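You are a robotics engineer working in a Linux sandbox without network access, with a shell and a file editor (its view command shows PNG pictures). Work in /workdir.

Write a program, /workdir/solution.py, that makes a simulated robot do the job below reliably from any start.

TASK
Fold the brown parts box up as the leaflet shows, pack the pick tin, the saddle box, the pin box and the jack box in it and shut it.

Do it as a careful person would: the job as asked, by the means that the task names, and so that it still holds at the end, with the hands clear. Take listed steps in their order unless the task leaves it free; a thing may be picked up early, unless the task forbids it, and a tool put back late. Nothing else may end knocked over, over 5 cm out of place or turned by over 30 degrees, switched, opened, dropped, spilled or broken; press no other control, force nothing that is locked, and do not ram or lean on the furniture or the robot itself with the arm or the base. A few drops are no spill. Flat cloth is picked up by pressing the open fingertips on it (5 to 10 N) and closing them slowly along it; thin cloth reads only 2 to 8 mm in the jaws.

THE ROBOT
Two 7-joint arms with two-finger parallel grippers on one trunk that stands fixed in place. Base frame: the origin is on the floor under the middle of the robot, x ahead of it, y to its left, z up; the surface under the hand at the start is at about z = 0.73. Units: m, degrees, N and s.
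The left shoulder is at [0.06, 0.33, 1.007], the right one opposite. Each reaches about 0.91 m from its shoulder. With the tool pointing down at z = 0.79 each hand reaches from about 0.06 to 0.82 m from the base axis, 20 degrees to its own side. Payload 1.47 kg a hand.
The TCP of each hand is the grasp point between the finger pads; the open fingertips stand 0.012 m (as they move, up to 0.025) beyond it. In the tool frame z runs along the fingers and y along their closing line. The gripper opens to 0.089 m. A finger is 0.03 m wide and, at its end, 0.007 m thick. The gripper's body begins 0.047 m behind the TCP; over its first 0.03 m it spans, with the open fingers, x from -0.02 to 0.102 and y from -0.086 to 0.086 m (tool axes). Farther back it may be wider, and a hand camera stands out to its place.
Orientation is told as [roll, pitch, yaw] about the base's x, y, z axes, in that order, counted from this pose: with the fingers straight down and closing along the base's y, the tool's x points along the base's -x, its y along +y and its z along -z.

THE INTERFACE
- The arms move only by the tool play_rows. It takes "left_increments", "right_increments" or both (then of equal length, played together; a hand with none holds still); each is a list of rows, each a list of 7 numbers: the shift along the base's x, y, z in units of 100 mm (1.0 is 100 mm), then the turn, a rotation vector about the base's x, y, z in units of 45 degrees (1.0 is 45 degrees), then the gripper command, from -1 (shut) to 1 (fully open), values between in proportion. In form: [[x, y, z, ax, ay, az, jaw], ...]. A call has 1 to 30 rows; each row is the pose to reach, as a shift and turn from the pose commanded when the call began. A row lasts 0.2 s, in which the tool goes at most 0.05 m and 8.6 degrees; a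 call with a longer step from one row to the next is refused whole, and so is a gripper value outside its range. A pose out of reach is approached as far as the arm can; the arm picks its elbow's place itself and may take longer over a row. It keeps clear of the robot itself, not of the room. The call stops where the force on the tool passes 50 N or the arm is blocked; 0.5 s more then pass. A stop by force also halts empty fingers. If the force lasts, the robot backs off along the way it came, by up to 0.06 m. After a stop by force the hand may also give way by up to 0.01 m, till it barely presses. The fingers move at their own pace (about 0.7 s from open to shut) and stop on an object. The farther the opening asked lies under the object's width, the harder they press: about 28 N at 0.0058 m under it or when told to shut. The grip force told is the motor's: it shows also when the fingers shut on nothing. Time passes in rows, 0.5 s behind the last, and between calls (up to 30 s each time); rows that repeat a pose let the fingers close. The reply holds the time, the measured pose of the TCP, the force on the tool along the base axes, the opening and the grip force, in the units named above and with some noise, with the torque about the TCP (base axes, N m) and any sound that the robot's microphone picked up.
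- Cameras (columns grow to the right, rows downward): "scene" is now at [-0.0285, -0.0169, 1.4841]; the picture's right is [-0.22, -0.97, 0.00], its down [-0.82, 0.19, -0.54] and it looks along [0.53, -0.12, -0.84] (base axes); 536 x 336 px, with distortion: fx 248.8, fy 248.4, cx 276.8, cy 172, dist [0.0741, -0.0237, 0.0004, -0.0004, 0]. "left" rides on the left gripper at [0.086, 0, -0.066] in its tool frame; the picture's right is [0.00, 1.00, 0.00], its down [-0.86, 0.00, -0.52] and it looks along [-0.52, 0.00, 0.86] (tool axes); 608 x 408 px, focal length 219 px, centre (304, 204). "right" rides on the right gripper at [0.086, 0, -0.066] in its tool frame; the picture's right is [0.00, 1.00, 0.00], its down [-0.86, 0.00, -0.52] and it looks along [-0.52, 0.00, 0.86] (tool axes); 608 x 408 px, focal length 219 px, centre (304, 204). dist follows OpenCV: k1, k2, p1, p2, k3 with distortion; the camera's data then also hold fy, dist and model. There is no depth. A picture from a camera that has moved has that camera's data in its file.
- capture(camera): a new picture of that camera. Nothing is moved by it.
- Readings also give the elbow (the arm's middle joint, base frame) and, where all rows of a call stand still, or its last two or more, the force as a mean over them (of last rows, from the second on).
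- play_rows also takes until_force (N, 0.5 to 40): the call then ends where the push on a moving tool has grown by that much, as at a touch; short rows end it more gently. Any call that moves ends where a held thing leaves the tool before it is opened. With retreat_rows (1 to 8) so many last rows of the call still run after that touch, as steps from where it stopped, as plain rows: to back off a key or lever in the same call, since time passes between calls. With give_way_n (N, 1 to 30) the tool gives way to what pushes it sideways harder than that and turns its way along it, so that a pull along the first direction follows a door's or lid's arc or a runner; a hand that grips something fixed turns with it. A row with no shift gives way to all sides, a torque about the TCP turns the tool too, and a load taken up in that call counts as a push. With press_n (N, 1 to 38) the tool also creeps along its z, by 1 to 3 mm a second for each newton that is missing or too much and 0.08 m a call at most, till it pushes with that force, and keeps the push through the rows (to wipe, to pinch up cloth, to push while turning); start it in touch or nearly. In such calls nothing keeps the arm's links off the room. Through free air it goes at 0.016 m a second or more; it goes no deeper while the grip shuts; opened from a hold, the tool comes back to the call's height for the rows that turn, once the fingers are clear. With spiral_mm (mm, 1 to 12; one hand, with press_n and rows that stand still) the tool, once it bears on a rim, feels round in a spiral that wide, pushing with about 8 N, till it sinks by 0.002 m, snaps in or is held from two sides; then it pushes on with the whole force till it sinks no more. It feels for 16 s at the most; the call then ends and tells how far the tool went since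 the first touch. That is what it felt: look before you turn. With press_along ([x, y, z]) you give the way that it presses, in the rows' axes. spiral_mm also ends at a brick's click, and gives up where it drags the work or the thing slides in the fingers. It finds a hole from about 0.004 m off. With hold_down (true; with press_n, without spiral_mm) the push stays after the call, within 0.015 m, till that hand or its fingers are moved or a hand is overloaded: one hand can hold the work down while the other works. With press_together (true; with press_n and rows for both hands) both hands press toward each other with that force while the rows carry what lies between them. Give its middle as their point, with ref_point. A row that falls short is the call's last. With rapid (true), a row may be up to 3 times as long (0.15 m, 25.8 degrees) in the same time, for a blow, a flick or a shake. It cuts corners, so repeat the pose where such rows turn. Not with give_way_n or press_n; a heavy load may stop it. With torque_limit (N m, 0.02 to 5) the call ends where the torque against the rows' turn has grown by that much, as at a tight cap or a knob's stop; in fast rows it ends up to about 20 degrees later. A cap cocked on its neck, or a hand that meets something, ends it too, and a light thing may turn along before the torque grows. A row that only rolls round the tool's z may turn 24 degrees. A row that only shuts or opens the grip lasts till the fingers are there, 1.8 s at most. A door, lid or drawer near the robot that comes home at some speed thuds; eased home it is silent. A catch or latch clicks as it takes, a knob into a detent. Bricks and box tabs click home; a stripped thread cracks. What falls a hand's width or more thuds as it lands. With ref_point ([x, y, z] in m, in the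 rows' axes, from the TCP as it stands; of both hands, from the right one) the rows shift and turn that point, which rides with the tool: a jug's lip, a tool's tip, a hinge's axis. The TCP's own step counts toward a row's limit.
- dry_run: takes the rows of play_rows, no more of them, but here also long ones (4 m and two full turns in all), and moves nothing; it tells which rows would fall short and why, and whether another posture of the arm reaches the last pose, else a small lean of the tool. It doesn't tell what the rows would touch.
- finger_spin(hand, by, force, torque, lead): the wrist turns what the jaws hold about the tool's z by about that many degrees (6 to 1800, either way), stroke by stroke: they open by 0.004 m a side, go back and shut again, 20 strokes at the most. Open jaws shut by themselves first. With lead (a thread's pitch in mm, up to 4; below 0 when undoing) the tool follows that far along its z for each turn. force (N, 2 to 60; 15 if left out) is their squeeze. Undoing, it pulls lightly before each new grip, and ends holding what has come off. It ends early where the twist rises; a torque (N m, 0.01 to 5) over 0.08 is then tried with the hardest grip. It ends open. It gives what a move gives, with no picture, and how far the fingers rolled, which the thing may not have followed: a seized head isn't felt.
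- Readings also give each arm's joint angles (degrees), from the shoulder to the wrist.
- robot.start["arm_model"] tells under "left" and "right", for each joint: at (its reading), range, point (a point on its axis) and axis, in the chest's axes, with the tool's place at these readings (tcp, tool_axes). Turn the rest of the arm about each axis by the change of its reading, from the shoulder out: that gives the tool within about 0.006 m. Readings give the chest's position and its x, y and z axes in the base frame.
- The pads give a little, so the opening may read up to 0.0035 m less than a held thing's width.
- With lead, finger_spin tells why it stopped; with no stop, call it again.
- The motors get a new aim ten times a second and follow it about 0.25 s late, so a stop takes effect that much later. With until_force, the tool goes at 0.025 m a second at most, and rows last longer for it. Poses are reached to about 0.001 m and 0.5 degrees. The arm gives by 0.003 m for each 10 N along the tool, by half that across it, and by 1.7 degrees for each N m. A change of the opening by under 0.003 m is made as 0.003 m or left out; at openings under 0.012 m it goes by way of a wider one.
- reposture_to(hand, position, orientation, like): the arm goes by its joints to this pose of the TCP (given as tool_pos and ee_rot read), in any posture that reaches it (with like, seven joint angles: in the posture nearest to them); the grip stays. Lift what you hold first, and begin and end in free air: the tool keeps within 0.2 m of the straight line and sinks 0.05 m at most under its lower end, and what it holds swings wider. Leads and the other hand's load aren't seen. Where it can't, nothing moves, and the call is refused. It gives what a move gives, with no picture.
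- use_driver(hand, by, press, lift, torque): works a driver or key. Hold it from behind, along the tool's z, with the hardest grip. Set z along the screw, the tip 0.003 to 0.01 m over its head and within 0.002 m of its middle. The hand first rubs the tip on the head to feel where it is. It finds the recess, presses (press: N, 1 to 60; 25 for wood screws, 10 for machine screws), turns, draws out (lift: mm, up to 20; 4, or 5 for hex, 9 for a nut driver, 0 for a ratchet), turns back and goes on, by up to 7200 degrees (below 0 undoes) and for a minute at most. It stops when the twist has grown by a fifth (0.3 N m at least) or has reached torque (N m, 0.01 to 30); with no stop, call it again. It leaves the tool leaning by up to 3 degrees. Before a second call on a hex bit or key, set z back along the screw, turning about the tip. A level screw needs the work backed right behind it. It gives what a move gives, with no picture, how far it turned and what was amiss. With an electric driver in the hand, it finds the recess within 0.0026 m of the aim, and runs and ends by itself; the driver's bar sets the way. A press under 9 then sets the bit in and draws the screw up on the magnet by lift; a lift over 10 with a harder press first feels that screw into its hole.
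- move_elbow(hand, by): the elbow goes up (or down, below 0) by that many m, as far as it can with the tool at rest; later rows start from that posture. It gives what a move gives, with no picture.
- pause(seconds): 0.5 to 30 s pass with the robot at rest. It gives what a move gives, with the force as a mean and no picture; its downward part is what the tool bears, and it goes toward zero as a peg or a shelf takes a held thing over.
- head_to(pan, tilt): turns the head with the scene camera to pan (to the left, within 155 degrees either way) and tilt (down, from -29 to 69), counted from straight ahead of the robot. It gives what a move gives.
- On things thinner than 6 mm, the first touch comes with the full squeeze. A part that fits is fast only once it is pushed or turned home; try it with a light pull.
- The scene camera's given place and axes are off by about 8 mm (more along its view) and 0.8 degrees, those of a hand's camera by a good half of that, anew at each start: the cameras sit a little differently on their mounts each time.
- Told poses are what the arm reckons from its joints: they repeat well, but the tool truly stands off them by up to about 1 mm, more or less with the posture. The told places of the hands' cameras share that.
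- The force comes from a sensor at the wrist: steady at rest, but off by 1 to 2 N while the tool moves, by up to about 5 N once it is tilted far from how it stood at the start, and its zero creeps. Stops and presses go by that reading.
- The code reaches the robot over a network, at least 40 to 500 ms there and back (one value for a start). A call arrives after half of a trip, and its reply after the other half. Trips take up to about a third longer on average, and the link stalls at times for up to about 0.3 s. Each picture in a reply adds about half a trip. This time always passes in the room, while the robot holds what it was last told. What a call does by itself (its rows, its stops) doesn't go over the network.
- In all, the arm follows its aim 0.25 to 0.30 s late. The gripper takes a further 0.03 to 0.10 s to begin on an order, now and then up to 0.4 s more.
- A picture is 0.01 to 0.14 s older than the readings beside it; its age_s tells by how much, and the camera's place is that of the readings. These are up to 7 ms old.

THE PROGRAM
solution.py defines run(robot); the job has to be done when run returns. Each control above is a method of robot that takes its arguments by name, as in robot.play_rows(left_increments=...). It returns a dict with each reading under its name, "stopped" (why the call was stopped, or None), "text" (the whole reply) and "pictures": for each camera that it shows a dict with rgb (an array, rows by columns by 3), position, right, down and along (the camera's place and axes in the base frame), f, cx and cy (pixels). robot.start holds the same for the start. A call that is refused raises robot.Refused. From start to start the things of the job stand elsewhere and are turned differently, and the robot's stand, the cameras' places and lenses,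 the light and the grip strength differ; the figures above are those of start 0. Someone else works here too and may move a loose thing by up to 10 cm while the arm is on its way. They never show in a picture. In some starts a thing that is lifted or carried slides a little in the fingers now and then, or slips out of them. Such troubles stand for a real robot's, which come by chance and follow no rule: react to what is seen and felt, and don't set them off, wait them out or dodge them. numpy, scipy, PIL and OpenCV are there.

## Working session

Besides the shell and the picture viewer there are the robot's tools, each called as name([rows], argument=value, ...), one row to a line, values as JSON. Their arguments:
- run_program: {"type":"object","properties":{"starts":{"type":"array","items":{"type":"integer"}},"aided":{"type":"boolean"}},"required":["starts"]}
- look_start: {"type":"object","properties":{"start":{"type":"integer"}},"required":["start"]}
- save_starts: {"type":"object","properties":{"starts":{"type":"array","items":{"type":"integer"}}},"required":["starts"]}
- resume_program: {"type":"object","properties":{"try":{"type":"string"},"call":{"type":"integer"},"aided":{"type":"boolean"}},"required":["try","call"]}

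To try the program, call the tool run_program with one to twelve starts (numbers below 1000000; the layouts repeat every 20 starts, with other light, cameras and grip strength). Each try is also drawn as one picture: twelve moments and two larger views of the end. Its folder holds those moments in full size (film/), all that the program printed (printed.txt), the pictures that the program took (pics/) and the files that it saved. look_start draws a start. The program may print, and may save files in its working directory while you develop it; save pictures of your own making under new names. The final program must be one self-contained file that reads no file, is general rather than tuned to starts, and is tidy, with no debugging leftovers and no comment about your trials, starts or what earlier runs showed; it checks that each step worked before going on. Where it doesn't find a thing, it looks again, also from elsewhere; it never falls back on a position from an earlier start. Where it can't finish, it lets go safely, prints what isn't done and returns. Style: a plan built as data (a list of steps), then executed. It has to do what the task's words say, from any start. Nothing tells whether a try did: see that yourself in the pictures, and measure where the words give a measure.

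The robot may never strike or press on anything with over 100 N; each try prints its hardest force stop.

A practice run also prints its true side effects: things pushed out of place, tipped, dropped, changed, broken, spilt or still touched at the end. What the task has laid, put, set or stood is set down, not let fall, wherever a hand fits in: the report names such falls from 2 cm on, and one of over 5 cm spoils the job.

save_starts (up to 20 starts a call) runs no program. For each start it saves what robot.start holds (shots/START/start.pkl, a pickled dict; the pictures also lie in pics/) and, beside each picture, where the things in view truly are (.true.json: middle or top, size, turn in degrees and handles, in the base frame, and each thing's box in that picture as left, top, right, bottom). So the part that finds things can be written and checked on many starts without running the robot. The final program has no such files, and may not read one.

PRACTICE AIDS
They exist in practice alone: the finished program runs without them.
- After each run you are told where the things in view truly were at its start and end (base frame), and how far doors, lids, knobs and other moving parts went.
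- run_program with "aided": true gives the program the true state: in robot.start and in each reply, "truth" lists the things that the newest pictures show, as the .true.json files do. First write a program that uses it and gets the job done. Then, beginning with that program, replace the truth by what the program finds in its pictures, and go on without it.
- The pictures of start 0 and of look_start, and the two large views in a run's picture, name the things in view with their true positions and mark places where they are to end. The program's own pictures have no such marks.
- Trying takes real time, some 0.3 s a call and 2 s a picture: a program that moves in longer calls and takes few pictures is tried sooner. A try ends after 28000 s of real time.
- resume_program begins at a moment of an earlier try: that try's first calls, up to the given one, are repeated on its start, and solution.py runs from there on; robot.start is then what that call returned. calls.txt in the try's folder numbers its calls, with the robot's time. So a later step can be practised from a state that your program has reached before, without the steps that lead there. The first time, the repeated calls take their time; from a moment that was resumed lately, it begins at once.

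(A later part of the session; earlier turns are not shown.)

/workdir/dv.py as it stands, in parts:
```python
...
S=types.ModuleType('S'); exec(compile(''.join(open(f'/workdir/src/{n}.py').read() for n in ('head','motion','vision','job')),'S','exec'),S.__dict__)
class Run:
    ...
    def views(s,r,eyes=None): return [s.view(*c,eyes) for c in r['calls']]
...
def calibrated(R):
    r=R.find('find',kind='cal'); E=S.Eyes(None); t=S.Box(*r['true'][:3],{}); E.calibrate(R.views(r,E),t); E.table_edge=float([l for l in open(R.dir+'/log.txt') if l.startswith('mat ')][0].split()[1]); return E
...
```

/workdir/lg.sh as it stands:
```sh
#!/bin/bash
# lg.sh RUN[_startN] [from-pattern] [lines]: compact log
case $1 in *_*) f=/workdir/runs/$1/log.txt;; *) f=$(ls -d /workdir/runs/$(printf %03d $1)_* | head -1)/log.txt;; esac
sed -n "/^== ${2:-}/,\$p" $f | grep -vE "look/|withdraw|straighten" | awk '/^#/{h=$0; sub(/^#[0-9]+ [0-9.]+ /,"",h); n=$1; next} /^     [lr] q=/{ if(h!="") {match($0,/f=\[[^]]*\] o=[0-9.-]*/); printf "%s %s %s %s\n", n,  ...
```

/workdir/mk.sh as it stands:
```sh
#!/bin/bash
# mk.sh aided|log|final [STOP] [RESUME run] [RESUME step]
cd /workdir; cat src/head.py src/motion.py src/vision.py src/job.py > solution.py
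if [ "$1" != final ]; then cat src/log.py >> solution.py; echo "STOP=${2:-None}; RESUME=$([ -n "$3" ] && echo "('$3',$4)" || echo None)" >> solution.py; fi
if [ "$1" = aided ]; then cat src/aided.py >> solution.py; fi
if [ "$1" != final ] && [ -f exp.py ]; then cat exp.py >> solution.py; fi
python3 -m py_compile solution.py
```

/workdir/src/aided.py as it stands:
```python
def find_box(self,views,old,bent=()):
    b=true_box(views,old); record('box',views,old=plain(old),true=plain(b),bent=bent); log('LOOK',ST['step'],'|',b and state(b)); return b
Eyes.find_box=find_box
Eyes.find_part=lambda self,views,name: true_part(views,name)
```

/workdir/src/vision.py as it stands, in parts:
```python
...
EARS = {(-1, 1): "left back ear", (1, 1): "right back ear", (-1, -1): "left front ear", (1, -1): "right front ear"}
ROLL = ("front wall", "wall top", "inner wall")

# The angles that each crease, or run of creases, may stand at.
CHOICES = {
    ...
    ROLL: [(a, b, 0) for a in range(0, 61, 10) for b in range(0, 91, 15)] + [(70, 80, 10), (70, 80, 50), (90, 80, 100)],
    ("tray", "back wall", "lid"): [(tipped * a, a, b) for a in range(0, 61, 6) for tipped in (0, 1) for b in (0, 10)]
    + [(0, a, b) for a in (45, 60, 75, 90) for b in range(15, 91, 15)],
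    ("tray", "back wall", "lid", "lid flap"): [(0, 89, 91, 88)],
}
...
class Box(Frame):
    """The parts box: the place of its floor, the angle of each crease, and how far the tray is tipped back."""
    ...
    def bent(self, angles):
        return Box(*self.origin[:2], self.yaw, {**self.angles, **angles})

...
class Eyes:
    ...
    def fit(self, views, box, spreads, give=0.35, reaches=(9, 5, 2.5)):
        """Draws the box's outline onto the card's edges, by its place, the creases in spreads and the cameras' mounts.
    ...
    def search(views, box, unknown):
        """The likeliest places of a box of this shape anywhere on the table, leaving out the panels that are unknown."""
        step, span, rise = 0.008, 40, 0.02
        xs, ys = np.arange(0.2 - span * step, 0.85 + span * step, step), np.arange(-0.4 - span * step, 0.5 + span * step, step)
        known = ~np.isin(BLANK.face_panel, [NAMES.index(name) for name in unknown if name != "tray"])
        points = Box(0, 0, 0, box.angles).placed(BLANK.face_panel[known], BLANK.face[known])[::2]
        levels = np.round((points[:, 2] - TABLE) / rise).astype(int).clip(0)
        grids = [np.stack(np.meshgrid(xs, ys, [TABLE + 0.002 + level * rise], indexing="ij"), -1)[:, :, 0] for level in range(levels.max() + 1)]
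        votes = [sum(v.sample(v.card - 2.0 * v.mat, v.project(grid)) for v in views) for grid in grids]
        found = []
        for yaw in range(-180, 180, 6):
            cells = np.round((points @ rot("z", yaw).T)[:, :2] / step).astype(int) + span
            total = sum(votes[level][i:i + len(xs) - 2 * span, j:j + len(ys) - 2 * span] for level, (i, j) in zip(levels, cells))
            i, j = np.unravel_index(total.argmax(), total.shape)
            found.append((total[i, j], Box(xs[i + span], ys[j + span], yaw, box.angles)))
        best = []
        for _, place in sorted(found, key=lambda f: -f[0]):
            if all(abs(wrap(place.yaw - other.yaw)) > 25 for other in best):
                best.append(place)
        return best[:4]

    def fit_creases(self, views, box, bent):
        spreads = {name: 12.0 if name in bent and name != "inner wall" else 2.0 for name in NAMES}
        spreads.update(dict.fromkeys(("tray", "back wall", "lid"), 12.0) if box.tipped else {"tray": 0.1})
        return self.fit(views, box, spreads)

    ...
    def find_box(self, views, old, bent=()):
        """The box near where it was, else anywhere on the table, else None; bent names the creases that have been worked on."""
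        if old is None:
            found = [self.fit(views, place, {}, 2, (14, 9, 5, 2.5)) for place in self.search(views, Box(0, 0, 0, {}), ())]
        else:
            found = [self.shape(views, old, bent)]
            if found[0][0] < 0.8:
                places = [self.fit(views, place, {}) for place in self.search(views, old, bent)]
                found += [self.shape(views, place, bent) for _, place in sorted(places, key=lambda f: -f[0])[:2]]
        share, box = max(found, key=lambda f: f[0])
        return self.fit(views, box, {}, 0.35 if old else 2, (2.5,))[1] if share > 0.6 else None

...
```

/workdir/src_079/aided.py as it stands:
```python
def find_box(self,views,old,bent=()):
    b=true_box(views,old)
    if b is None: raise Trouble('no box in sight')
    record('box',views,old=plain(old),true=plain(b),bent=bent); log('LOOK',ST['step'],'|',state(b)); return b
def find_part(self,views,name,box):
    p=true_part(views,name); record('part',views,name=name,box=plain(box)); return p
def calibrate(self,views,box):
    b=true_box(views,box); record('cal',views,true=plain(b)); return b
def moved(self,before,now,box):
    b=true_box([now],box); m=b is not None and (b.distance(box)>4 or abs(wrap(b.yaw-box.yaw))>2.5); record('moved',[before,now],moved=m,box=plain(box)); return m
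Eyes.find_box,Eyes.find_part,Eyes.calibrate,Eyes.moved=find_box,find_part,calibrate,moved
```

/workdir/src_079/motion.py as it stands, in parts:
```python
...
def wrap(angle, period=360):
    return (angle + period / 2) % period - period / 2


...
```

```bash
cd /workdir && export OMP_NUM_THREADS=1 OPENBLAS_NUM_THREADS=1 && cat > t14.py <<'E'
from dv import *
for n,k in (('077_start4',62),('078_start16',60),('078_start16',70)):
    R=Run(n); E=calibrated(R); r=R.rec[k]; vs=R.views(r,E); t=S.Box(*r['true']); old=S.Box(*r['old']); print(n,k,r['bent'],t.origin*1e3,t.yaw,old['tray'],t['tray'])
    for shape in (old,t):
        t0=time.time(); P=E.search(vs,shape,r['bent']); print('  search',round(time.time()-t0,1))
        for p in P:
            s,b=E.fit(vs,p,{}); print('    ',(p.origin-t.origin)[:2]*1e3,round(S.wrap(p.yaw-t.yaw)),'->',round(s,2),(b.origin-t.origin)[:2]*1e3,round(S.wrap(b.yaw-t.yaw)))
E
python3 t14.py
```

```text
077_start4 62 ('right lid wing', 'tray') [615.7 -10.3 730. ] 78.29942053718418 40 0
  search 0.1
     [-151.7   34.3] 180 -> 0.3 [-136.1   29.3] -179
     [-143.7   74.3] 150 -> 0.08 [-138.3   72.4] 153
     [-159.7    2.3] -150 -> 0.07 [-158.8   14.7] -156
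     [-183.7  506.3] -90 -> 0.27 [-160.1  533.2] -79
  search 0.1
     [0.3 2.3] 0 -> 0.83 [ 0.  -0.6] 0
     [-23.7  -5.7] -30 -> 0.41 [-2.7 -1.9] -3
     [-39.7  10.3] 180 -> 0.36 [-38.6   8.8] 179
     [-31.7  18.3] 30 -> 0.42 [-0.3  0.7] 2
078_start16 60 ('back wall', 'tray') [449.6 -61.6 730. ] -0.12546054291371433 0 43
  search 0.1
     [-17.6 133.6] 90 -> 0.06 [  3.5 142.4] 86
     [-25.6 173.6] 120 -> 0.13 [-12.2 175.9] 123
     [-1.6 69.6] 0 -> 0.13 [-1.1 69.5] -1
     [ -9.6 117.6] 60 -> 0.07 [  3.9 110.5] 67
  search 0.1
     [-1.6  5.6] 0 -> 0.96 [0.9 2.6] 0
     [-57.6  29.6] -30 -> 0.13 [-34.2  14.4] -19
     [22.4 29.6] 30 -> 0.17 [11.1 10.5] 11
     [  6.4 117.6] 84 -> 0.13 [ 18.4 121.6] 74
078_start16 70 ('tray',) [448.5 -29.  730. ] 0.0 39 0
  search 0.1
     [ -8.5 133. ] -180 -> 0.23 [ -2.8 134.1] -177
     [-96.5 525. ] 12 -> 0.1 [-91.7 533.1] 10
     [-56.5 125. ] -150 -> 0.12 [-23.3 146.5] -161
     [-64.5 525. ] 42 -> 0.08 [-83.1 528.5] 34
  search 0.2
     [-0.5 -3. ] 0 -> 0.94 [-0.2  0.8] 0
     [ 7.5 13. ] 30 -> 0.17 [ 8.5 16.9] 15
     [23.5 21. ] 90 -> 0.37 [17.3 20.1] 90
     [-8.5 21. ] -30 -> 0.11 [-7.3 14.1] -18
```

```bash
cd /workdir && export OMP_NUM_THREADS=1 OPENBLAS_NUM_THREADS=1 && python3 - <<'E'
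s=open('src/vision.py').read()
s=s.replace('''ROLL = ("front wall", "wall top", "inner wall")
''','''ROLL = ("front wall", "wall top", "inner wall")
SPINE = ("tray", "back wall", "lid")
''')
s=s.replace('''    ("tray", "back wall", "lid"): [(tipped''','''    SPINE: [(tipped''').replace('''    ("tray", "back wall", "lid", "lid flap"): [''','''    (*SPINE, "lid flap"): [''')
s=s.replace('dict.fromkeys(("tray", "back wall", "lid"), 12.0)','dict.fromkeys(SPINE, 12.0)')
s=s.replace('for name in unknown if name != "tray"]','for name in unknown if name not in SPINE]')
s=s.replace('''                places = [self.fit(views, place, {}) for place in self.search(views, old, bent)]
''','''                shapes = [old]
                if old["back wall"] > 20 or "back wall" in bent:
                    shapes += [old.bent(dict(zip(SPINE, angles))) for angles in ((0, 43, 8), (43, 43, 8), (0, 89, 91))]
                places = [self.fit(views, place, {}) for shape in shapes for place in self.search(views, shape, bent)]
''')
open('src/vision.py','w').write(s)
E
time python3 t13.py 077_start4 078_start16 078_start8 078_start18
```

```text
077_start4
   n=6 time 7.2 10.9
078_start16
   51 crease the wall to d=15 dy=4 [0.2 1. ] 0.3 RS=83+9
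   68 fold the right lid d=8 dy=-1 [0.3 2.4] 0.4 LS=89+12
   103 shut the lid       d=8 dy=0 [-0.3  0.6] 0.4 FL=88-10
   n=10 time 7.0 13.6
078_start8
   52 roll the inner wal d=30 dy=2 [0.7 0.7] 0.1 IW=104-54
   n=12 time 4.4 9.8
078_start18
   n=9 time 5.6 10.5
real	2m2.948s
user	3m38.588s
sys	0m0.158s
```

```bash
cd /workdir && cp -r src src_080 && ./mk.sh log
```

```text
(no output)
```

run_program(starts=[0,3], aided=true)

```text
start 0: the program ran to its end; ended at 975 s after 533 calls; force stops 1, the hardest at 50 N; side effects: none; picture: runs/080_start0/film.png
truly, at the start (base frame, m): brown parts box middle [0.424, 0.0, 0.731], turned -104.0 degrees; pick tin middle [0.458, -0.197, 0.738], turned 12.0 degrees; brown parts box inside top [0.425, -0.001, 0.733], turned -104.0 degrees; saddle box middle [0.362, -0.173, 0.738], turned 10.0 degrees; pin box middle [0.55, -0.21, 0.738], turned -13.0 degrees; jack box middle [0.416, -0.293, 0.739], turned -17.0 degrees; brown parts box left side middle [0.45, 0.108, 0.731], turned to 0.0 degrees (shut 90.0, open 0.0); brown parts box left back ear middle [0.541, 0.085, 0.731], turned to 0.0 degrees (shut 90.0, open 0.0); brown parts box back wall middle [0.515, -0.022, 0.731], turned to -0.0 degrees (shut 90.0, open 0.0); brown parts box left front ear middle [0.358, 0.13, 0.731], turned to -0.0 degrees (shut 90.0, open 0.0); brown parts box front wall middle [0.332, 0.022, 0.731], turned to -0.0 degrees (shut 90.0, open 0.0); brown parts box wall top middle [0.305, 0.029, 0.731], turned to -0.0 degrees (shut 90.0, open 0.0); thumb nut middle [0.508, -0.572, 0.896], turned -90.0 degrees; brown parts box left lid wing middle [0.627, 0.053, 0.731], turned to 0.0 degrees (shut 90.0,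 open 0.0); brown parts box lid middle [0.601, -0.044, 0.731], turned to -0.0 degrees (shut 90.0, open 0.0); brown parts box right side middle [0.397, -0.108, 0.731], turned to 0.0 degrees (shut 90.0, open 0.0)
truly, at the end (base frame, m): folded teal t-shirt middle [0.533, 0.533, 0.761], turned -89.0 degrees; brown parts box wall top middle [0.45, -0.097, 0.781], turned to 78.2 degrees (shut 90.0, open 0.0); folded teal t-shirt middle [0.536, 0.537, 0.74], turned -91.0 degrees; brown parts box front wall middle [0.45, -0.101, 0.756], turned to 89.5 degrees (shut 90.0, open 0.0); brown parts box inner wall middle [0.45, -0.094, 0.758], turned to 100.8 degrees (shut 90.0, open 0.0); brown parts box lid flap middle [0.45, -0.09, 0.759], turned to 88.8 degrees (shut 90.0, open 0.0); thumb nut middle [0.508, -0.572, 0.896], turned -90.0 degrees; thumb nut middle [0.564, -0.572, 0.896], turned -90.0 degrees; brown parts box lid middle [0.45, -0.026, 0.78], turned to 91.3 degrees (shut 90.0, open 0.0); brown parts box right lid wing middle [0.533, -0.029, 0.762], turned to 87.7 degrees (shut 90.0, open 0.0); brown parts box right side middle [0.537, -0.032, 0.756], turned to 89.2 degrees (shut 90.0, open 0.0); brown parts box left lid wing middle [0.367, -0.028, 0.762], turned to 87.7 degrees (shut 90.0, open 0.0); brown parts box left side middle [0.363, -0.031, 0.756], turned to 89.2 degrees (shut 90.0, open 0.0); slide stand middle [0.293, 0.55, 0.759], turned -90.0 degrees; guitar slide middle [0.466, 0.695, 0.76], turned -90.0 degrees; brown parts box back wall middle [0.45, 0.038, 0.756], turned to 89.2 degrees (shut 90.0, open 0.0)
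truly, parts that move: brown parts box left side turns from 90 (shut) to 0 (open) degrees: 0 at the start, 0 to 149.9 on the way, 89.2 at the end; brown parts box left back ear turns from 90 (shut) to 0 (open) degrees: 0 at the start, -34.1 to 150.3 on the way, 89.5 at the end; brown parts box back wall turns from 90 (shut) to 0 (open) degrees: -0 at the start, -0 to 90.6 on the way, 89.2 at the end; brown parts box left front ear turns from 90 (shut) to 0 (open) degrees: -0 at the start, -33.6 to 138.1 on the way, 89.6 at the end; brown parts box front wall turns from 90 (shut) to 0 (open) degrees: -0 at the start, -0 to 90.5 on the way, 89.5 at the end; brown parts box wall top turns from 90 (shut) to 0 (open) degrees: -0 at the start, -0 to 92.1 on the way, 78.2 at the end; brown parts box left lid wing turns from 90 (shut) to 0 (open) degrees: 0 at the start, 0 to 147.7 on the way, 87.7 at the end; brown parts box lid turns from 90 (shut) to 0 (open) degrees: -0 at the start, -0.2 to 91.3 on the way, 91.3 at the end
set the saddle box aside: stopped in row 13 (right hand): the held thing left the tool; the commanded pose is now the measured one
set the pin box aside: stopped in row 9 (right hand): the held thing left the tool; the commanded pose is now the measured one
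raise the second side: stopped in row 12 (left hand): the force on the tool passed its limit at 50 N (the readings are from after the stop); the commanded pose is now the measured one
pack the pick tin: stopped in row 1 (right hand): the held thing left the tool; the commanded pose is now the measured one
The box is folded, packed and shut.
sim 975 calls 533

start 3: the program ran to its end; ended at 1068 s after 568 calls; force stops 0; side effects: none; picture: runs/080_start3/film.png
truly, at the start (base frame, m): brown parts box middle [0.387, 0.218, 0.731], turned -88.0 degrees; pick tin middle [0.485, -0.063, 0.738], turned -58.0 degrees; brown parts box inside top [0.389, 0.218, 0.733], turned -88.0 degrees; saddle box middle [0.35, -0.012, 0.738], turned 65.0 degrees; pin box middle [0.524, 0.032, 0.738], turned -9.0 degrees; jack box middle [0.635, -0.019, 0.739], turned 46.0 degrees; brown parts box left back ear middle [0.477, 0.332, 0.731], turned to 0.0 degrees (shut 90.0, open 0.0); brown parts box left side middle [0.383, 0.329, 0.731], turned to 0.0 degrees (shut 90.0, open 0.0); brown parts box left lid wing middle [0.569, 0.325, 0.731], turned to 0.0 degrees (shut 90.0, open 0.0); brown parts box back wall middle [0.481, 0.221, 0.731], turned to -0.0 degrees (shut 90.0, open 0.0); brown parts box lid middle [0.57, 0.224, 0.731], turned to -0.0 degrees (shut 90.0, open 0.0); brown parts box left front ear middle [0.289, 0.325, 0.731], turned to -0.0 degrees (shut 90.0, open 0.0); brown parts box front wall middle [0.294, 0.214, 0.731], turned to -0.0 degrees (shut 90.0, open 0.0); brown parts box lid flap middle [0.654, 0.227, 0.731], turned to 0.0 degrees (shut 90.0, open 0.0); brown parts box right back ear middle [0.485, 0.11, 0.731], turned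 to 0.0 degrees (shut 90.0, open 0.0); brown parts box wall top middle [0.266, 0.213, 0.731], turned to -0.0 degrees (shut 90.0, open 0.0)
truly, at the end (base frame, m): thumb nut middle [0.508, -0.472, 0.896], turned -90.0 degrees; thumb nut middle [0.564, -0.472, 0.896], turned -90.0 degrees; brown parts box wall top middle [0.45, -0.099, 0.781], turned to 81.1 degrees (shut 90.0, open 0.0); brown parts box front wall middle [0.45, -0.102, 0.756], turned to 89.5 degrees (shut 90.0, open 0.0); brown parts box inner wall middle [0.45, -0.095, 0.757], turned to 98.0 degrees (shut 90.0, open 0.0); brown parts box lid flap middle [0.45, -0.09, 0.758], turned to 86.2 degrees (shut 90.0, open 0.0); valve middle [0.536, -0.548, 0.833], turned -90.0 degrees; valve cage middle [0.536, -0.56, 0.855], turned -90.0 degrees; brown parts box lid middle [0.45, -0.025, 0.779], turned to 93.5 degrees (shut 90.0, open 0.0); brown parts box right side middle [0.537, -0.033, 0.756], turned to 89.4 degrees (shut 90.0, open 0.0); brown parts box right lid wing middle [0.532, -0.028, 0.761], turned to 89.5 degrees (shut 90.0, open 0.0); folded teal t-shirt middle [0.533, 0.633, 0.761], turned -89.0 degrees; valve amp middle [0.562, -0.56, 0.814], turned -90.0 degrees; folded teal t-shirt middle [0.536, 0.637, 0.74], turned -91.0 degrees; burnt valve middle [0.536, -0.606, 0.833], turned -90.0 degrees; brown parts box left lid wing middle [0.368, -0.028, 0.761], turned to 87.8 degrees (shut 90.0, open 0.0)
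truly, parts that move: brown parts box left back ear turns from 90 (shut) to 0 (open) degrees: 0 at the start, -34.8 to 149.6 on the way, 89.4 at the end; brown parts box left side turns from 90 (shut) to 0 (open) degrees: 0 at the start, 0 to 150.1 on the way, 89.4 at the end; brown parts box left lid wing turns from 90 (shut) to 0 (open) degrees: 0 at the start, 0 to 147.7 on the way, 87.8 at the end; brown parts box back wall turns from 90 (shut) to 0 (open) degrees: -0 at the start, -0.1 to 90.7 on the way, 87.5 at the end; brown parts box lid turns from 90 (shut) to 0 (open) degrees: -0 at the start, -0.1 to 93.5 on the way, 93.5 at the end; brown parts box left front ear turns from 90 (shut) to 0 (open) degrees: -0 at the start, -34.3 to 137.9 on the way, 89.6 at the end; brown parts box front wall turns from 90 (shut) to 0 (open) degrees: -0 at the start, -0 to 90.5 on the way, 89.5 at the end; brown parts box lid flap turns from 90 (shut) to 0 (open) degrees: 0 at the start, 0 to 106.6 on the way, 86.2 at the end
set the jack box aside: stopped in row 12 (right hand): the held thing left the tool; the commanded pose is now the measured one
The box is folded, packed and shut.
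sim 1068 calls 568
```

```bash
cd /workdir; for r in 080_start0 080_start3; do echo $r; grep -E "^(LOOK|PART|CAL|MOVED|mat|TILT)" runs/$r/log.txt | cut -c1-210; done
```

```text
080_start0
LOOK find the blank | (423,1,-104)  s0.92 SEARCH | err -0.2,1.1,-0.2 
CAL s0.94  | err 0.1,-0.5,-0.3 
LOOK find the blank | (424,-1,-104)  s0.99 | err 0.5,-0.7,-0.3 
mat 0.205 0.725
PART saddle box 1 [ 362. -171.   10.] err [0. 2. 0.] true [ 362. -173.]
LOOK set the saddle box aside | (424,-1,-104)  s0.99 | err 0.4,-0.7,-0.2 
PART pin box 1 [ 549.  -208.9  167. ] err [-1.   1.1  0. ] true [ 550. -210.]
LOOK set the pin box aside | (424,-1,-104)  s0.99 | err 0.5,-0.6,-0.3 
PART pick tin 1 [ 458.3 -195.4   12. ] err [0.3 1.6 0. ] true [ 458. -197.]
LOOK set the pick tin aside | (424,-1,-104)  s0.99 | err 0.4,-0.8,-0.3 
PART jack box 1 [ 414.7 -291.3  163. ] err [-1.3  1.7  0. ] true [ 416. -293.]
LOOK set the jack box aside | (424,-1,-104)  s0.99 | err 0.4,-0.6,-0.2 
LOOK raise the first side | (403,18,-91) LS=47 s0.98 | err 0.5,-0.3,-0.3 
LOOK raise the second side | (404,21,-91)  s0.98 | err 0.2,-0.4,-0.2 
LOOK raise the second side | (405,22,-91) RS=43 s0.98 | err 0.6,-0.3,-0.3 
LOOK crease the sides | (407,23,-91) LS=88 RS=88 LBE=-15 RBE=-12 LFE=-14 RFE=-12 s0.95 | err -0.0,-0.2,-0.4 
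LOOK turn the front to the right hand | (450,19,-0)  s0.98 | err -0.2,-0.6,-0.2 
LOOK fold the back ears in | (447,17,-1) LS=85 RS=84 LBE=83 RBE=82 s0.97 | err -0.1,0.0,-0.2 
LOOK fold the front ears in | (446,20,-0) LFE=78 RFE=76 s0.98 | err -0.1,-0.5,-0.3 
LOOK crease the wall top | (444,20,-1) FW=4 WT=55 s0.98 | err 0.2,-0.8,-0.2 
LOOK raise the front wall | (442,22,-1) RS=80 FW=28 s0.97 | err -0.2,-0.3,-0.3 
LOOK roll the inner wall into its slots | (441,23,-1) LS=89 RS=85 FW=50 WT=91 s0.91 | err 0.1,-0.7,-0.2 WT=42+49 IW=63-62
LOOK roll the inner wall into its slots | (439,25,-1) RS=89 LFE=81 RFE=82 FW=92 WT=60 IW=100 s0.95 | err -0.7,-0.9,-0.3 
LOOK press the tabs home | (439,25,-1)  s0.97 | err -0.7,-0.6,-0.3 WT=80-23
LOOK fold the back wall up | (450,-61,-1) TR=43 LS=92 LFE=84 RFE=85 BW=43 s0.96 | err -1.0,-0.2,-0.6 
LOOK fold the lid's flap | (441,-66,-3) FL=39 s0.96 | err -2.7,-0.1,-0.8 
LOOK turn the wings to the hands | (573,-11,78) WT=63 s0.93 | err -0.9,-2.4,-0.6 
LOOK fold the left lid wing | (572,-10,78) LW=90 s0.95 | err -0.0,-0.8,-0.0 LW=85+5
LOOK fold the right lid wing | (571,-10,78) FW=89 RW=87 s0.94 | err 0.5,-0.4,0.1 LW=85+5
LOOK set the tray down | (449,-30,-0) TR=0 FW=92 s0.95 | err -0.9,-0.4,-0.0 
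LOOK make sure of the tabs | (450,-30,0)  s0.94 | err -1.4,-1.4,0.0 
PART saddle box 1 [ 350.4 -350.3   87. ] err [ 0.4  0.7 -1. ] true [ 350. -351.]
LOOK pack the saddle box | (449,-30,0)  s0.93 | err -0.9,-1.0,-0.1 
PART pin box 1 [ 368.3 -423.1   -1. ] err [ 0.3 -0.1  0. ] true [ 368. -423.]
LOOK pack the pin box | (449,-30,0)  s0.93 | err -1.1,-1.0,0.0 
PART pick tin 1 [ 450.9 -376.3   90. ] err [0.9 0.7 0. ] true [ 450. -377.]
LOOK pack the pick tin | (449,-30,0)  s0.94 | err -0.7,-1.0,0.1 
PART pick tin 1 [ 484.7 -152.6   -1. ] err [-0.3 -0.6 -1. ] true [ 485. -152.]
LOOK pack the pick tin | (449,-31,0)  s0.95 | err -0.9,-1.1,0.0 
PART jack box 1 [ 350.  -516.4   -1. ] err [ 1.  -0.4 -1. ] true [ 349. -516.]
LOOK pack the jack box | (449,-30,0)  s0.94 | err -1.0,-0.9,-0.1 
LOOK shut the lid | (449,-32,-1) BW=89 LID=88 FL=69 s0.94 | err -1.5,-0.8,-0.3 FL=89-20
080_start3
LOOK find the blank | (384,220,-88)  s0.77 SEARCH | err -3.9,2.3,0.0 
CAL s0.96  | err 0.6,0.5,0.4 
LOOK find the blank | (389,218,-88)  s0.99 | err 1.2,0.7,0.3 
mat 0.210 0.715
PART saddle box 1 [351.3 -10.   65. ] err [1.3 2.  0. ] true [350. -12.]
LOOK set the saddle box aside | (389,218,-88)  s0.99 | err 1.3,0.6,0.4 
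PART pin box 1 [525.   33.4 172. ] err [1.  1.4 1. ] true [524.  32.]
LOOK set the pin box aside | (389,218,-88)  s0.99 | err 1.1,0.6,0.4 
PART pick tin 1 [487.7 -61.7 123. ] err [2.7 1.3 1. ] true [485. -63.]
LOOK set the pick tin aside | (389,218,-88)  s0.99 | err 1.1,0.6,0.3 
PART jack box 1 [634.7 -18.3  47. ] err [-0.3  0.7  1. ] true [635. -19.]
LOOK set the jack box aside | (389,218,-88)  s0.99 | err 1.0,0.6,0.4 
PART jack box 1 [ 509.1 -249.    25. ] err [3.1 2.  0. ] true [ 506. -251.]
LOOK set the jack box aside | (389,218,-88)  s0.99 | err 1.1,0.6,0.3 
LOOK raise the first side | (394,21,-89) RS=49 s0.99 | err 1.3,0.5,0.4 
LOOK raise the second side | (394,21,-89) LS=43 s0.99 | err 1.2,0.3,0.3 
LOOK crease the sides | (396,21,-89) LS=88 RS=89 LBE=-15 RBE=-15 LFE=-15 RFE=-15 s0.94 | err 0.7,0.5,0.4 
LOOK turn the front to the right hand | (451,19,0)  s0.98 | err 1.4,0.5,0.2 
LOOK fold the back ears in | (450,18,-0) LS=85 RS=85 LBE=85 RBE=81 s0.97 | err 1.3,0.5,0.3 
LOOK fold the front ears in | (449,21,0) LFE=76 RFE=77 s0.98 | err 1.0,0.7,0.3 
LOOK crease the wall top | (447,23,0) FW=7 WT=53 s0.98 | err 1.6,0.8,0.4 
LOOK raise the front wall | (445,24,0) LS=82 RS=81 FW=28 s0.98 | err 1.9,0.4,0.4 
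LOOK roll the inner wall into its slots | (442,26,-0) LS=91 RS=90 LFE=79 RFE=81 FW=89 WT=61 IW=100 s0.95 | err 0.8,0.3,0.3 
LOOK press the tabs home | (441,26,-0) LFE=82 s0.96 | err 0.9,0.5,0.4 
LOOK fold the back wall up | (450,-59,0) TR=43 RFE=84 BW=43 s0.93 | err 0.8,1.3,0.0 
LOOK fold the lid's flap | (439,-64,-3) TR=40 BW=40 s0.95 | err 1.2,0.9,0.2 
LOOK fold the lid's flap | (429,-68,-5) WT=65 s0.94 | err 3.5,0.5,0.7 
LOOK fold the lid's flap | (418,-72,-8)  s0.94 | err 0.2,1.4,-0.0 
LOOK fold the lid's flap | (408,-76,-10) WT=69 FL=39 s0.95 | err 3.0,0.7,0.7 
LOOK turn the wings to the hands | (577,-9,79)  s0.97 | err 0.9,2.0,0.5 
LOOK fold the left lid wing | (577,-9,78) LW=88 s0.98 | err 0.6,0.4,0.3 
LOOK fold the right lid wing | (575,-9,79) LFE=85 RW=86 s0.97 | err 0.5,1.8,0.6 
LOOK fold the right lid wing | (576,-9,79) RW=93 s0.97 | err 1.8,1.6,0.5 
LOOK set the tray down | (451,-30,0) TR=0 BW=32 LID=10 FL=34 s0.95 | err 1.1,0.1,0.2 BW=38-7 LID=0+9
LOOK make sure of the tabs | (451,-30,0) FW=92 WT=64 s0.93 | err 1.3,0.4,0.2 BW=38-7 LID=0+9 FL=38-5
PART saddle box 1 [ 352.8 -346.    91. ] err [2.8 0.  1. ] true [ 350. -346.]
LOOK pack the saddle box | (451,-30,0)  s0.93 | err 1.3,0.1,0.2 BW=38-6 LID=0+8 FL=38-6
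PART pin box 1 [ 352.3 -438.1    0. ] err [ 2.3 -1.1 -1. ] true [ 350. -437.]
LOOK pack the pin box | (451,-30,0) LID=7 s0.94 | err 1.3,-0.2,0.2 BW=38-5 LID=0+7 FL=38-5
PART pick tin 1 [ 452.7 -349.3    0. ] err [ 2.7 -2.3  0. ] true [ 450. -347.]
LOOK pack the pick tin | (452,-30,0)  s0.94 | err 0.7,-0.3,0.3 BW=38-5 LID=0+6 FL=38-5
PART jack box 1 [ 352.4 -536.7   90. ] err [2.4 0.3 0. ] true [ 350. -537.]
LOOK pack the jack box | (452,-30,0)  s0.95 | err 0.6,-0.1,0.3 LID=0+6 FL=38-5
LOOK shut the lid | (451,-33,1) LBE=82 BW=86 LID=91 FL=77 s0.97 | err 0.5,0.3,0.6 FL=86-9
```

View /workdir/runs/080_start0/film.png

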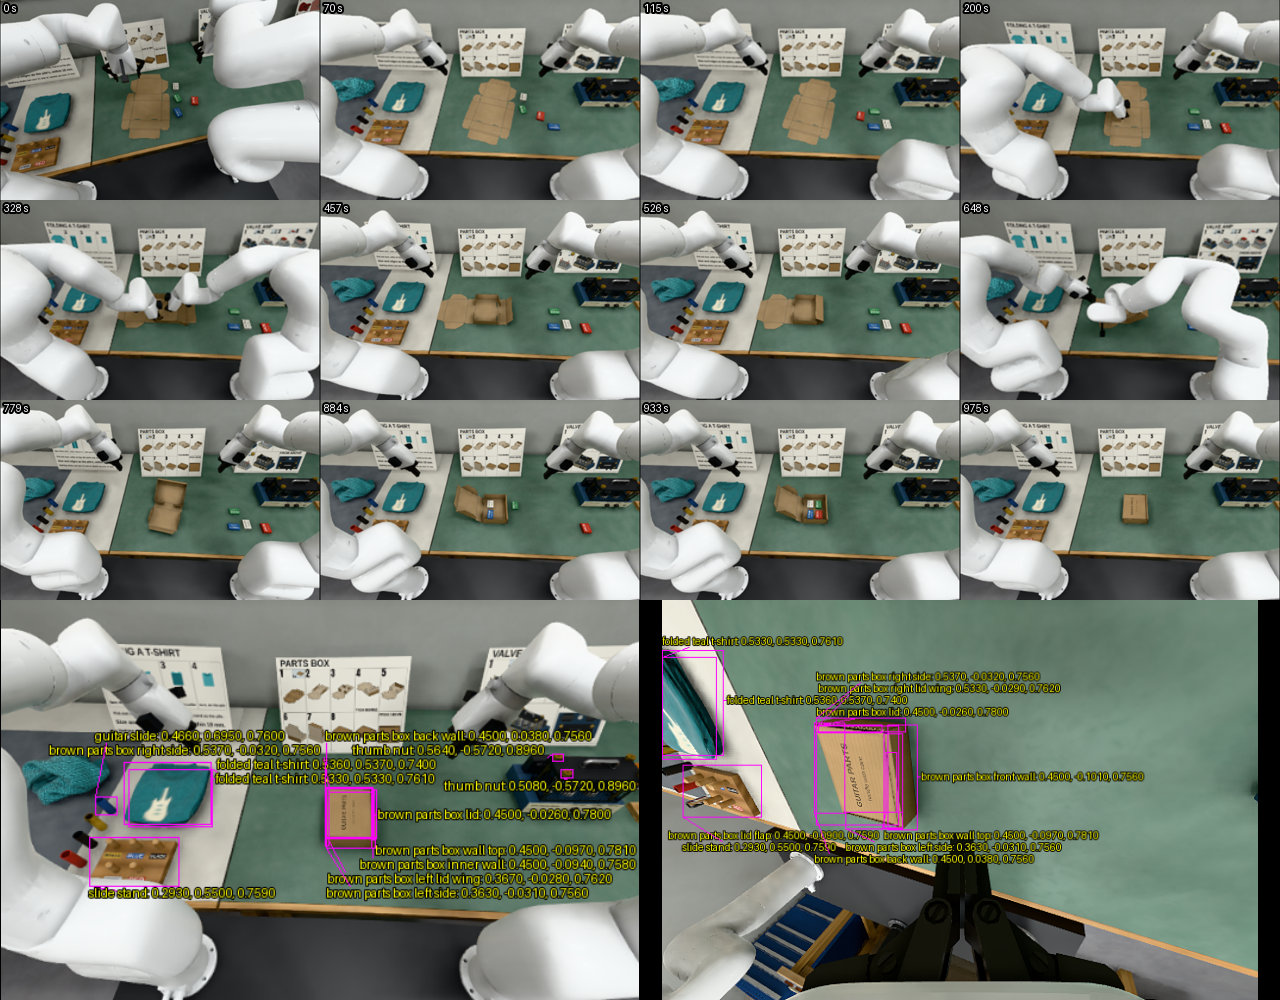

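```bash
cd /workdir && ./lg.sh 080_start0 "raise the second" 45; echo; ./lg.sh 080_start0 "roll the inner" 40
```

```text
== raise the second side (after call 108)
#111 raise_side/hold/approach/go    l f=[0.4, 0.4, 0.3] o=0.0
#113 raise_side/hold    l f=[-8.9, 5.7, 31.4] o=0.0
#114 raise_side/hold    l f=[0.0, -0.8, 25.6] o=0.0
#115 raise_side/hold ['press_n', 'press_along', 'hold_down']   l f=[-0.2, -0.7, 25.7] o=0.0
#116 raise_side/lift/pry/go    r f=[0.2, -0.3, -0.1] o=49.7
#117 raise_side/lift/pry    r f=[-1.9, -2.3, 8.8] o=50.4
#118 raise_side/lift/pry    r f=[-0.8, -3.0, 5.8] o=50.4
#119 raise_side/lift/pry ['press_n', 'press_along'] stopped in row 12 (left l f=[0.0, 1.5, 4.1] o=0.0
#120 let_go    r f=[0.2, 0.2, -0.2] o=49.7
#121 let_go    l f=[0.9, 0.4, 0.4] o=0.0
LOOK raise the second side | (404,21,-91)  s0.98 | err 0.2,-0.4,-0.2 
#129 raise_side/hold/approach/go    l f=[0.5, 0.2, 0.4] o=0.0
#131 raise_side/hold    l f=[-8.0, 6.5, 29.2] o=0.0
#132 raise_side/hold    l f=[-0.4, -0.7, 25.8] o=0.0
#133 raise_side/hold ['press_n', 'press_along', 'hold_down']   l f=[-0.3, -0.5, 25.6] o=0.0
#134 raise_side/lift/pry/go    r f=[0.6, 0.4, 0.0] o=49.7
#135 raise_side/lift/pry    r f=[-2.9, -2.3, 8.8] o=50.4
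#136 raise_side/lift/pry    r f=[-0.9, -2.9, 6.0] o=50.4
#137 raise_side/lift/pry ['press_n', 'press_along']   r f=[-3.8, -12.4, 8.7] o=51.2
     T RS=49 [405, 25, 731, -91.0, 0]
#138 raise_side/lift/pry    r f=[0.4, 0.5, -0.4] o=40.4
     T RS=21 [405, 25, 731, -91.0, 0]
#139 raise_side/lift/slip_under    r f=[0.4, 0.3, 0.0] o=30.4
#140 raise_side/lift/slip_under    r f=[0.4, 0.0, 0.1] o=30.4
#141 raise_side/lift    r f=[0.1, -3.9, 0.2] o=24.8
     T RS=53 [405, 25, 731, -91.0, 0]
#142 raise_side    r f=[0.9, -3.9, 0.7] o=24.8
     T RS=62 [405, 25, 731, -91.0, 0]
#143 raise_side/pinch    r f=[0.5, 3.5, 1.8] o=3.2
     T RS=69 [405, 24, 731, -91.0, 0]
#146 raise_side    r f=[-0.3, 0.5, 4.4] o=2.9
     T RS=89 [405, 22, 731, -91.0, 0]
#147 raise_side    r f=[1.3, 0.5, 5.0] o=2.9
     T RS=52 [404, 22, 731, -91.0, 0]
#148 raise_side/release    r f=[0.6, 0.0, -0.1] o=40.0
     T RS=43 [404, 22, 732, -91.0, 0]
LOOK raise the second side | (405,22,-91) RS=43 s0.98 | err 0.6,-0.3,-0.3 
== crease the sides (after call 153)
#154 crease_sides/approach/go    l f=[0.5, 0.3, 0.3] o=0.0
#156 crease_sides    l f=[-4.5, 20.3, 16.9] o=0.0
     T LS=142 RS=141 LFE=-6 RFE=-5 LBE=-6 RBE=-5 [407, 24, 731, -91.0, 0]
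#157 crease_sides/pause ['seconds']   l f=[0.8, 10.8, 6.2] o=0.0
     T LS=150 RS=148 LFE=-34 RFE=-28 LBE=-34 RBE=-28 [407, 24, 731, -91.0, 0]
#158 crease_sides    l f=[0.6, 0.3, 0.1] o=0.0

== roll the inner wall into its slots (after call 262)
#263 roll_inner_wall/hold/approach/go    l f=[0.7, 0.4, 0.3] o=0.0
#265 roll_inner_wall/hold    l f=[-6.1, 4.7, 26.7] o=0.0
#266 roll_inner_wall/hold    l f=[0.3, -0.7, 22.0] o=0.0
#267 roll_inner_wall/hold ['press_n', 'press_along', 'hold_down']   l f=[-1.1, 0.3, 26.1] o=0.0
#268 roll_inner_wall/go    r f=[0.7, 0.3, 0.0] o=80.0
#269 roll_inner_wall    r f=[1.1, -0.9, -1.1] o=80.3
     T FW=40 [444, 21, 731, -1.0, 0]
#270 roll_inner_wall    r f=[-0.6, 0.2, -0.2] o=9.2
     T LS=90 RS=90 LFE=90 RFE=90 FW=90 WT=65 IW=115 [444, 21, 731, -1.0, 0]
#271 roll_inner_wall    r f=[-1.1, 5.0, 1.3] o=12.3
     T WT=63 [444, 21, 731, -1.0, 0]
#272 roll_inner_wall    r f=[-3.3, -4.3, 1.6] o=10.4
     T WT=72 IW=108 [445, 21, 732, -1.0, 1]
#273 roll_inner_wall    r f=[0.3, -3.2, 1.1] o=9.2
     T WT=70 IW=110 [445, 21, 731, -1.0, 0]
#274 roll_inner_wall/release    r f=[0.5, -2.3, -0.8] o=39.6
     T LS=88 RS=87 LFE=86 RFE=85 FW=51 WT=42 IW=64 [445, 21, 731, -1.0, 0]
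LOOK roll the inner wall into its slots | (441,23,-1) LS=89 RS=85 FW=50 WT=91 s0.91 | err 0.1,-0.7,-0.2 WT=42+49 IW=63-62
#282 roll_inner_wall/hold/approach/go    l f=[1.0, 0.2, 0.5] o=0.0
#284 roll_inner_wall/hold    l f=[-7.1, 4.8, 29.0] o=0.0
#285 roll_inner_wall/hold    l f=[1.1, -0.7, 23.7] o=0.0
#286 roll_inner_wall/hold ['press_n', 'press_along', 'hold_down']   l f=[-0.2, -0.1, 27.7] o=0.0
#287 roll_inner_wall/go    r f=[0.7, 0.2, -0.3] o=80.0
#288 roll_inner_wall    r f=[0.3, 0.0, -0.2] o=80.0
#289 roll_inner_wall    r f=[2.3, -2.8, 2.8] o=9.2
     T RS=88 LFE=90 RFE=90 FW=90 WT=68 IW=112 [443, 23, 731, -1.0, 0]
#290 roll_inner_wall    r f=[2.9, 2.4, 3.9] o=12.3
     T WT=66 [443, 23, 731, -1.0, 0]
#291 roll_inner_wall    r f=[0.1, -6.6, 2.6] o=10.4
     T WT=73 IW=107 [443, 23, 731, -1.0, 0]
#292 roll_inner_wall    r f=[1.5, -3.9, 2.1] o=9.2
     T WT=71 IW=109 [443, 23, 731, -1.0, 0]
#293 roll_inner_wall/release    r f=[0.9, -2.8, -0.4] o=39.6
LOOK roll the inner wall into its slots | (439,25,-1) RS=89 LFE=81 RFE=82 FW=92 WT=60 IW=100 s0.95 | err -0.7,-0.9,-0.3 
== press the tabs home (after call 300)
#301 press_tabs_home/approach/go    r f=[0.5, 0.7, -0.1] o=0.0
#303 press_tabs_home    r f=[-3.2, -1.5, 14.0] o=0.0
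     HEARD ['heard: click, click'] play_rows
     T WT=80 IW=99 [439, 26, 731, -1.0, 0]
```

```bash
cd /workdir && ./lg.sh 080_start3 "fold the lid's flap" 100
```

```text
== fold the lid's flap (after call 306)
#307 hold_lid/hold/approach/go    r f=[-0.5, -0.5, -0.2] o=0.0
#309 fold_flap/hold_lid/hold    r f=[-4.7, -9.5, 24.6] o=0.0
#310 fold_flap/hold_lid/hold    r f=[1.1, 0.5, 18.8] o=0.0
#311 fold_flap/hold_lid/hold ['press_n', 'press_along', 'hold_down']   r f=[-1.0, -3.2, 26.4] o=0.0
#312 square_up/lift/pry/go    l f=[-0.5, 0.0, 1.1] o=49.9
#313 fold_flap/square_up/lift/pry    l f=[-2.8, 1.7, 8.2] o=50.7
#314 fold_flap/square_up/lift/pry    l f=[-2.5, 1.7, 7.5] o=50.3
#315 fold_flap/square_up/lift/pry ['press_n', 'press_along']   l f=[-1.1, 0.7, 2.0] o=49.9
#316 fold_flap/square_up/lift/pry    l f=[-0.8, 0.6, 2.0] o=40.6
#317 fold_flap/square_up/lift/slip_under    l f=[-0.9, 0.9, 2.0] o=30.0
#318 fold_flap/square_up/lift/slip_under    l f=[-1.0, 2.8, 2.2] o=30.0
#319 fold_flap/square_up/lift    l f=[-0.8, 0.4, 1.8] o=24.2
#320 fold_flap/square_up    l f=[-0.6, -0.1, 1.3] o=24.2
#321 fold_flap/square_up    l f=[-1.0, 0.3, 2.1] o=24.2
LOOK fold the lid's flap | (439,-64,-3) TR=40 BW=40 s0.95 | err 1.2,0.9,0.2 
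#329 hold_lid/hold/approach/go    r f=[0.0, -0.7, 0.4] o=0.0
#331 fold_flap/hold_lid/hold    r f=[-5.6, -10.0, 24.1] o=0.0
#332 fold_flap/hold_lid/hold    r f=[1.3, -0.2, 17.9] o=0.0
#333 fold_flap/hold_lid/hold ['press_n', 'press_along', 'hold_down']   r f=[-0.6, -4.1, 26.9] o=0.0
#334 square_up/lift/pry/go    l f=[-0.5, -0.2, 1.5] o=49.5
#335 fold_flap/square_up/lift/pry    l f=[-2.9, 1.3, 7.0] o=49.9
#336 fold_flap/square_up/lift/pry    l f=[-1.6, 1.8, 5.1] o=49.9
#337 fold_flap/square_up/lift/pry ['press_n', 'press_along']   l f=[-1.1, 1.1, 2.0] o=49.5
#338 fold_flap/square_up/lift/pry    l f=[-0.9, 0.4, 2.3] o=40.6
#339 fold_flap/square_up/lift/slip_under    l f=[-1.1, 0.7, 2.1] o=30.0
#340 fold_flap/square_up/lift/slip_under    l f=[-0.5, 3.9, 2.7] o=30.4
#341 fold_flap/square_up/lift    l f=[-0.6, 0.8, 1.7] o=24.2
#342 fold_flap/square_up    l f=[-0.3, 0.0, 1.1] o=24.2
#343 fold_flap/square_up    l f=[-0.8, 0.5, 1.9] o=24.2
LOOK fold the lid's flap | (429,-68,-5) WT=65 s0.94 | err 3.5,0.5,0.7 
#351 hold_lid/hold/approach/go    r f=[-0.2, -1.0, 0.2] o=0.0
#353 fold_flap/hold_lid/hold    r f=[-5.9, -11.1, 25.9] o=0.0
#354 fold_flap/hold_lid/hold    r f=[1.3, 1.0, 18.3] o=0.0
#355 fold_flap/hold_lid/hold ['press_n', 'press_along', 'hold_down']   r f=[-0.6, -2.3, 26.0] o=0.0
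#356 square_up/lift/pry/go    l f=[-0.3, 0.1, 1.6] o=49.5
#357 fold_flap/square_up/lift/pry    l f=[-1.7, 0.6, 5.7] o=49.5
#358 fold_flap/square_up/lift/pry    l f=[-0.5, 1.5, 4.0] o=49.9
#359 fold_flap/square_up/lift/pry ['press_n', 'press_along']   l f=[-0.9, 0.8, 2.1] o=49.5
#360 fold_flap/square_up/lift/pry    l f=[-1.0, 0.7, 2.2] o=40.2
#361 fold_flap/square_up/lift/slip_under    l f=[-1.0, 0.8, 2.3] o=30.4
#362 fold_flap/square_up/lift/slip_under    l f=[-0.4, 3.1, 2.3] o=30.8
#363 fold_flap/square_up/lift    l f=[-0.8, 0.7, 1.9] o=24.2
#364 fold_flap/square_up    l f=[0.1, 0.2, 1.6] o=24.2
#365 fold_flap/square_up    l f=[-1.0, 0.8, 2.2] o=24.2
LOOK fold the lid's flap | (418,-72,-8)  s0.94 | err 0.2,1.4,-0.0 
#373 hold_lid/hold/approach/go    r f=[-0.2, -0.4, 0.1] o=0.0
#375 fold_flap/hold_lid/hold    r f=[-4.9, -11.2, 26.4] o=0.0
#376 fold_flap/hold_lid/hold    r f=[1.8, 2.1, 18.8] o=0.0
#377 fold_flap/hold_lid/hold ['press_n', 'press_along', 'hold_down']   r f=[0.3, -0.9, 26.0] o=0.0
#378 square_up/lift/pry/go    l f=[-0.3, 0.1, 1.6] o=49.5
#379 fold_flap/square_up/lift/pry    l f=[-1.4, 0.9, 6.3] o=49.5
#380 fold_flap/square_up/lift/pry    l f=[-1.2, 2.0, 5.0] o=49.9
#381 fold_flap/square_up/lift/pry ['press_n', 'press_along']   l f=[-1.3, 9.7, 8.7] o=50.7
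     T FL=54 [410, -60, 775, -11.0, 39]
#382 fold_flap/square_up/lift/pry    l f=[-0.7, 0.4, 2.1] o=39.8
     T FL=24 [410, -60, 775, -11.0, 39]
#383 fold_flap/square_up/lift/slip_under    l f=[-0.7, 1.1, 2.9] o=30.0
#384 fold_flap/square_up/lift/slip_under    l f=[-1.1, 0.4, 2.2] o=30.0
#385 fold_flap/square_up/lift    l f=[0.6, 2.8, 1.5] o=24.2
     T FL=51 [410, -60, 775, -11.0, 39]
#386 fold_flap/square_up    l f=[-0.1, 3.0, 2.8] o=24.2
     T FL=78 [410, -60, 775, -11.0, 39]
#387 fold_flap/square_up    l f=[-0.8, 0.3, 2.4] o=23.8
     T FL=38 [410, -60, 775, -11.0, 39]
LOOK fold the lid's flap | (408,-76,-10) WT=69 FL=39 s0.95 | err 3.0,0.7,0.7 
== turn the wings to the hands (after call 393)
#394 bring/grab/approach/go    l f=[-0.4, 0.2, 2.1] o=36.3
#396 bring/grab    l f=[-0.4, 0.6, 1.9] o=36.3
#397 bring/grab/pinch    l f=[-0.4, 0.4, 3.9] o=3.1
#398 bring/drag    l f=[-1.1, -0.3, 4.5] o=2.7
#399 bring/release    l f=[-0.2, 0.1, 1.0] o=40.2
LOOK turn the wings to the hands | (577,-9,79)  s0.97 | err 0.9,2.0,0.5 
== fold the left lid wing (after call 404)
#405 hold_lid/hold/approach/go    l f=[-0.9, 0.1, 1.6] o=0.0
#407 fold_wing/hold_lid/hold    l f=[-11.3, 6.3, 36.6] o=0.0
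#408 fold_wing/hold_lid/hold    l f=[-1.0, -1.8, 29.5] o=0.0
#409 fold_wing/hold_lid/hold ['press_n', 'press_along', 'hold_down']   l f=[0.4, -2.6, 26.6] o=0.0
#410 square_up/lift/pry/go    r f=[0.2, -0.6, 0.1] o=50.3
#411 fold_wing/square_up/lift/pry    r f=[-1.6, -1.8, 6.4] o=50.7
#412 fold_wing/square_up/lift/pry    r f=[-0.1, -2.3, 3.1] o=50.7
#413 fold_wing/square_up/lift/pry ['press_n', 'press_along']   r f=[-3.8, -10.6, 5.5] o=51.9
     T LW=46 [561, -7, 775, 78.0, 39]
#414 fold_wing/square_up/lift/pry    r f=[0.6, -0.9, -0.1] o=39.8
     T LW=19 [561, -7, 775, 78.0, 39]
#415 fold_wing/square_up/lift/slip_under    r f=[0.3, -0.8, 0.0] o=30.4
#416 fold_wing/square_up/lift/slip_under    r f=[0.6, -1.1, 0.1] o=30.4
#417 fold_wing/square_up/lift    r f=[-0.5, -3.9, -1.1] o=24.2
     T LW=56 [561, -7, 775, 78.0, 39]
#418 fold_wing/square_up    r f=[-1.3, -3.0, -0.6] o=24.2
     T LW=87 [561, -7, 775, 78.0, 39]
#419 fold_wing/square_up    r f=[0.4, -0.6, 0.1] o=23.8
     T LW=43 [561, -7, 775, 78.0, 39]
#420 fold_wing    r f=[0.1, -0.4, 0.2] o=0.0
#421 fold_wing    r f=[-0.9, -4.5, 1.7] o=0.0
     T LW=147 [561, -7, 775, 78.0, 39]
#422 fold_wing/pause ['seconds']   l f=[0.4, 0.3, 25.3] o=0.0
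#423 fold_wing    r f=[0.1, -0.6, 0.2] o=0.0
     T LW=85 [561, -7, 775, 78.0, 39]
LOOK fold the left lid wing | (577,-9,78) LW=88 s0.98 | err 0.6,0.4,0.3 
```

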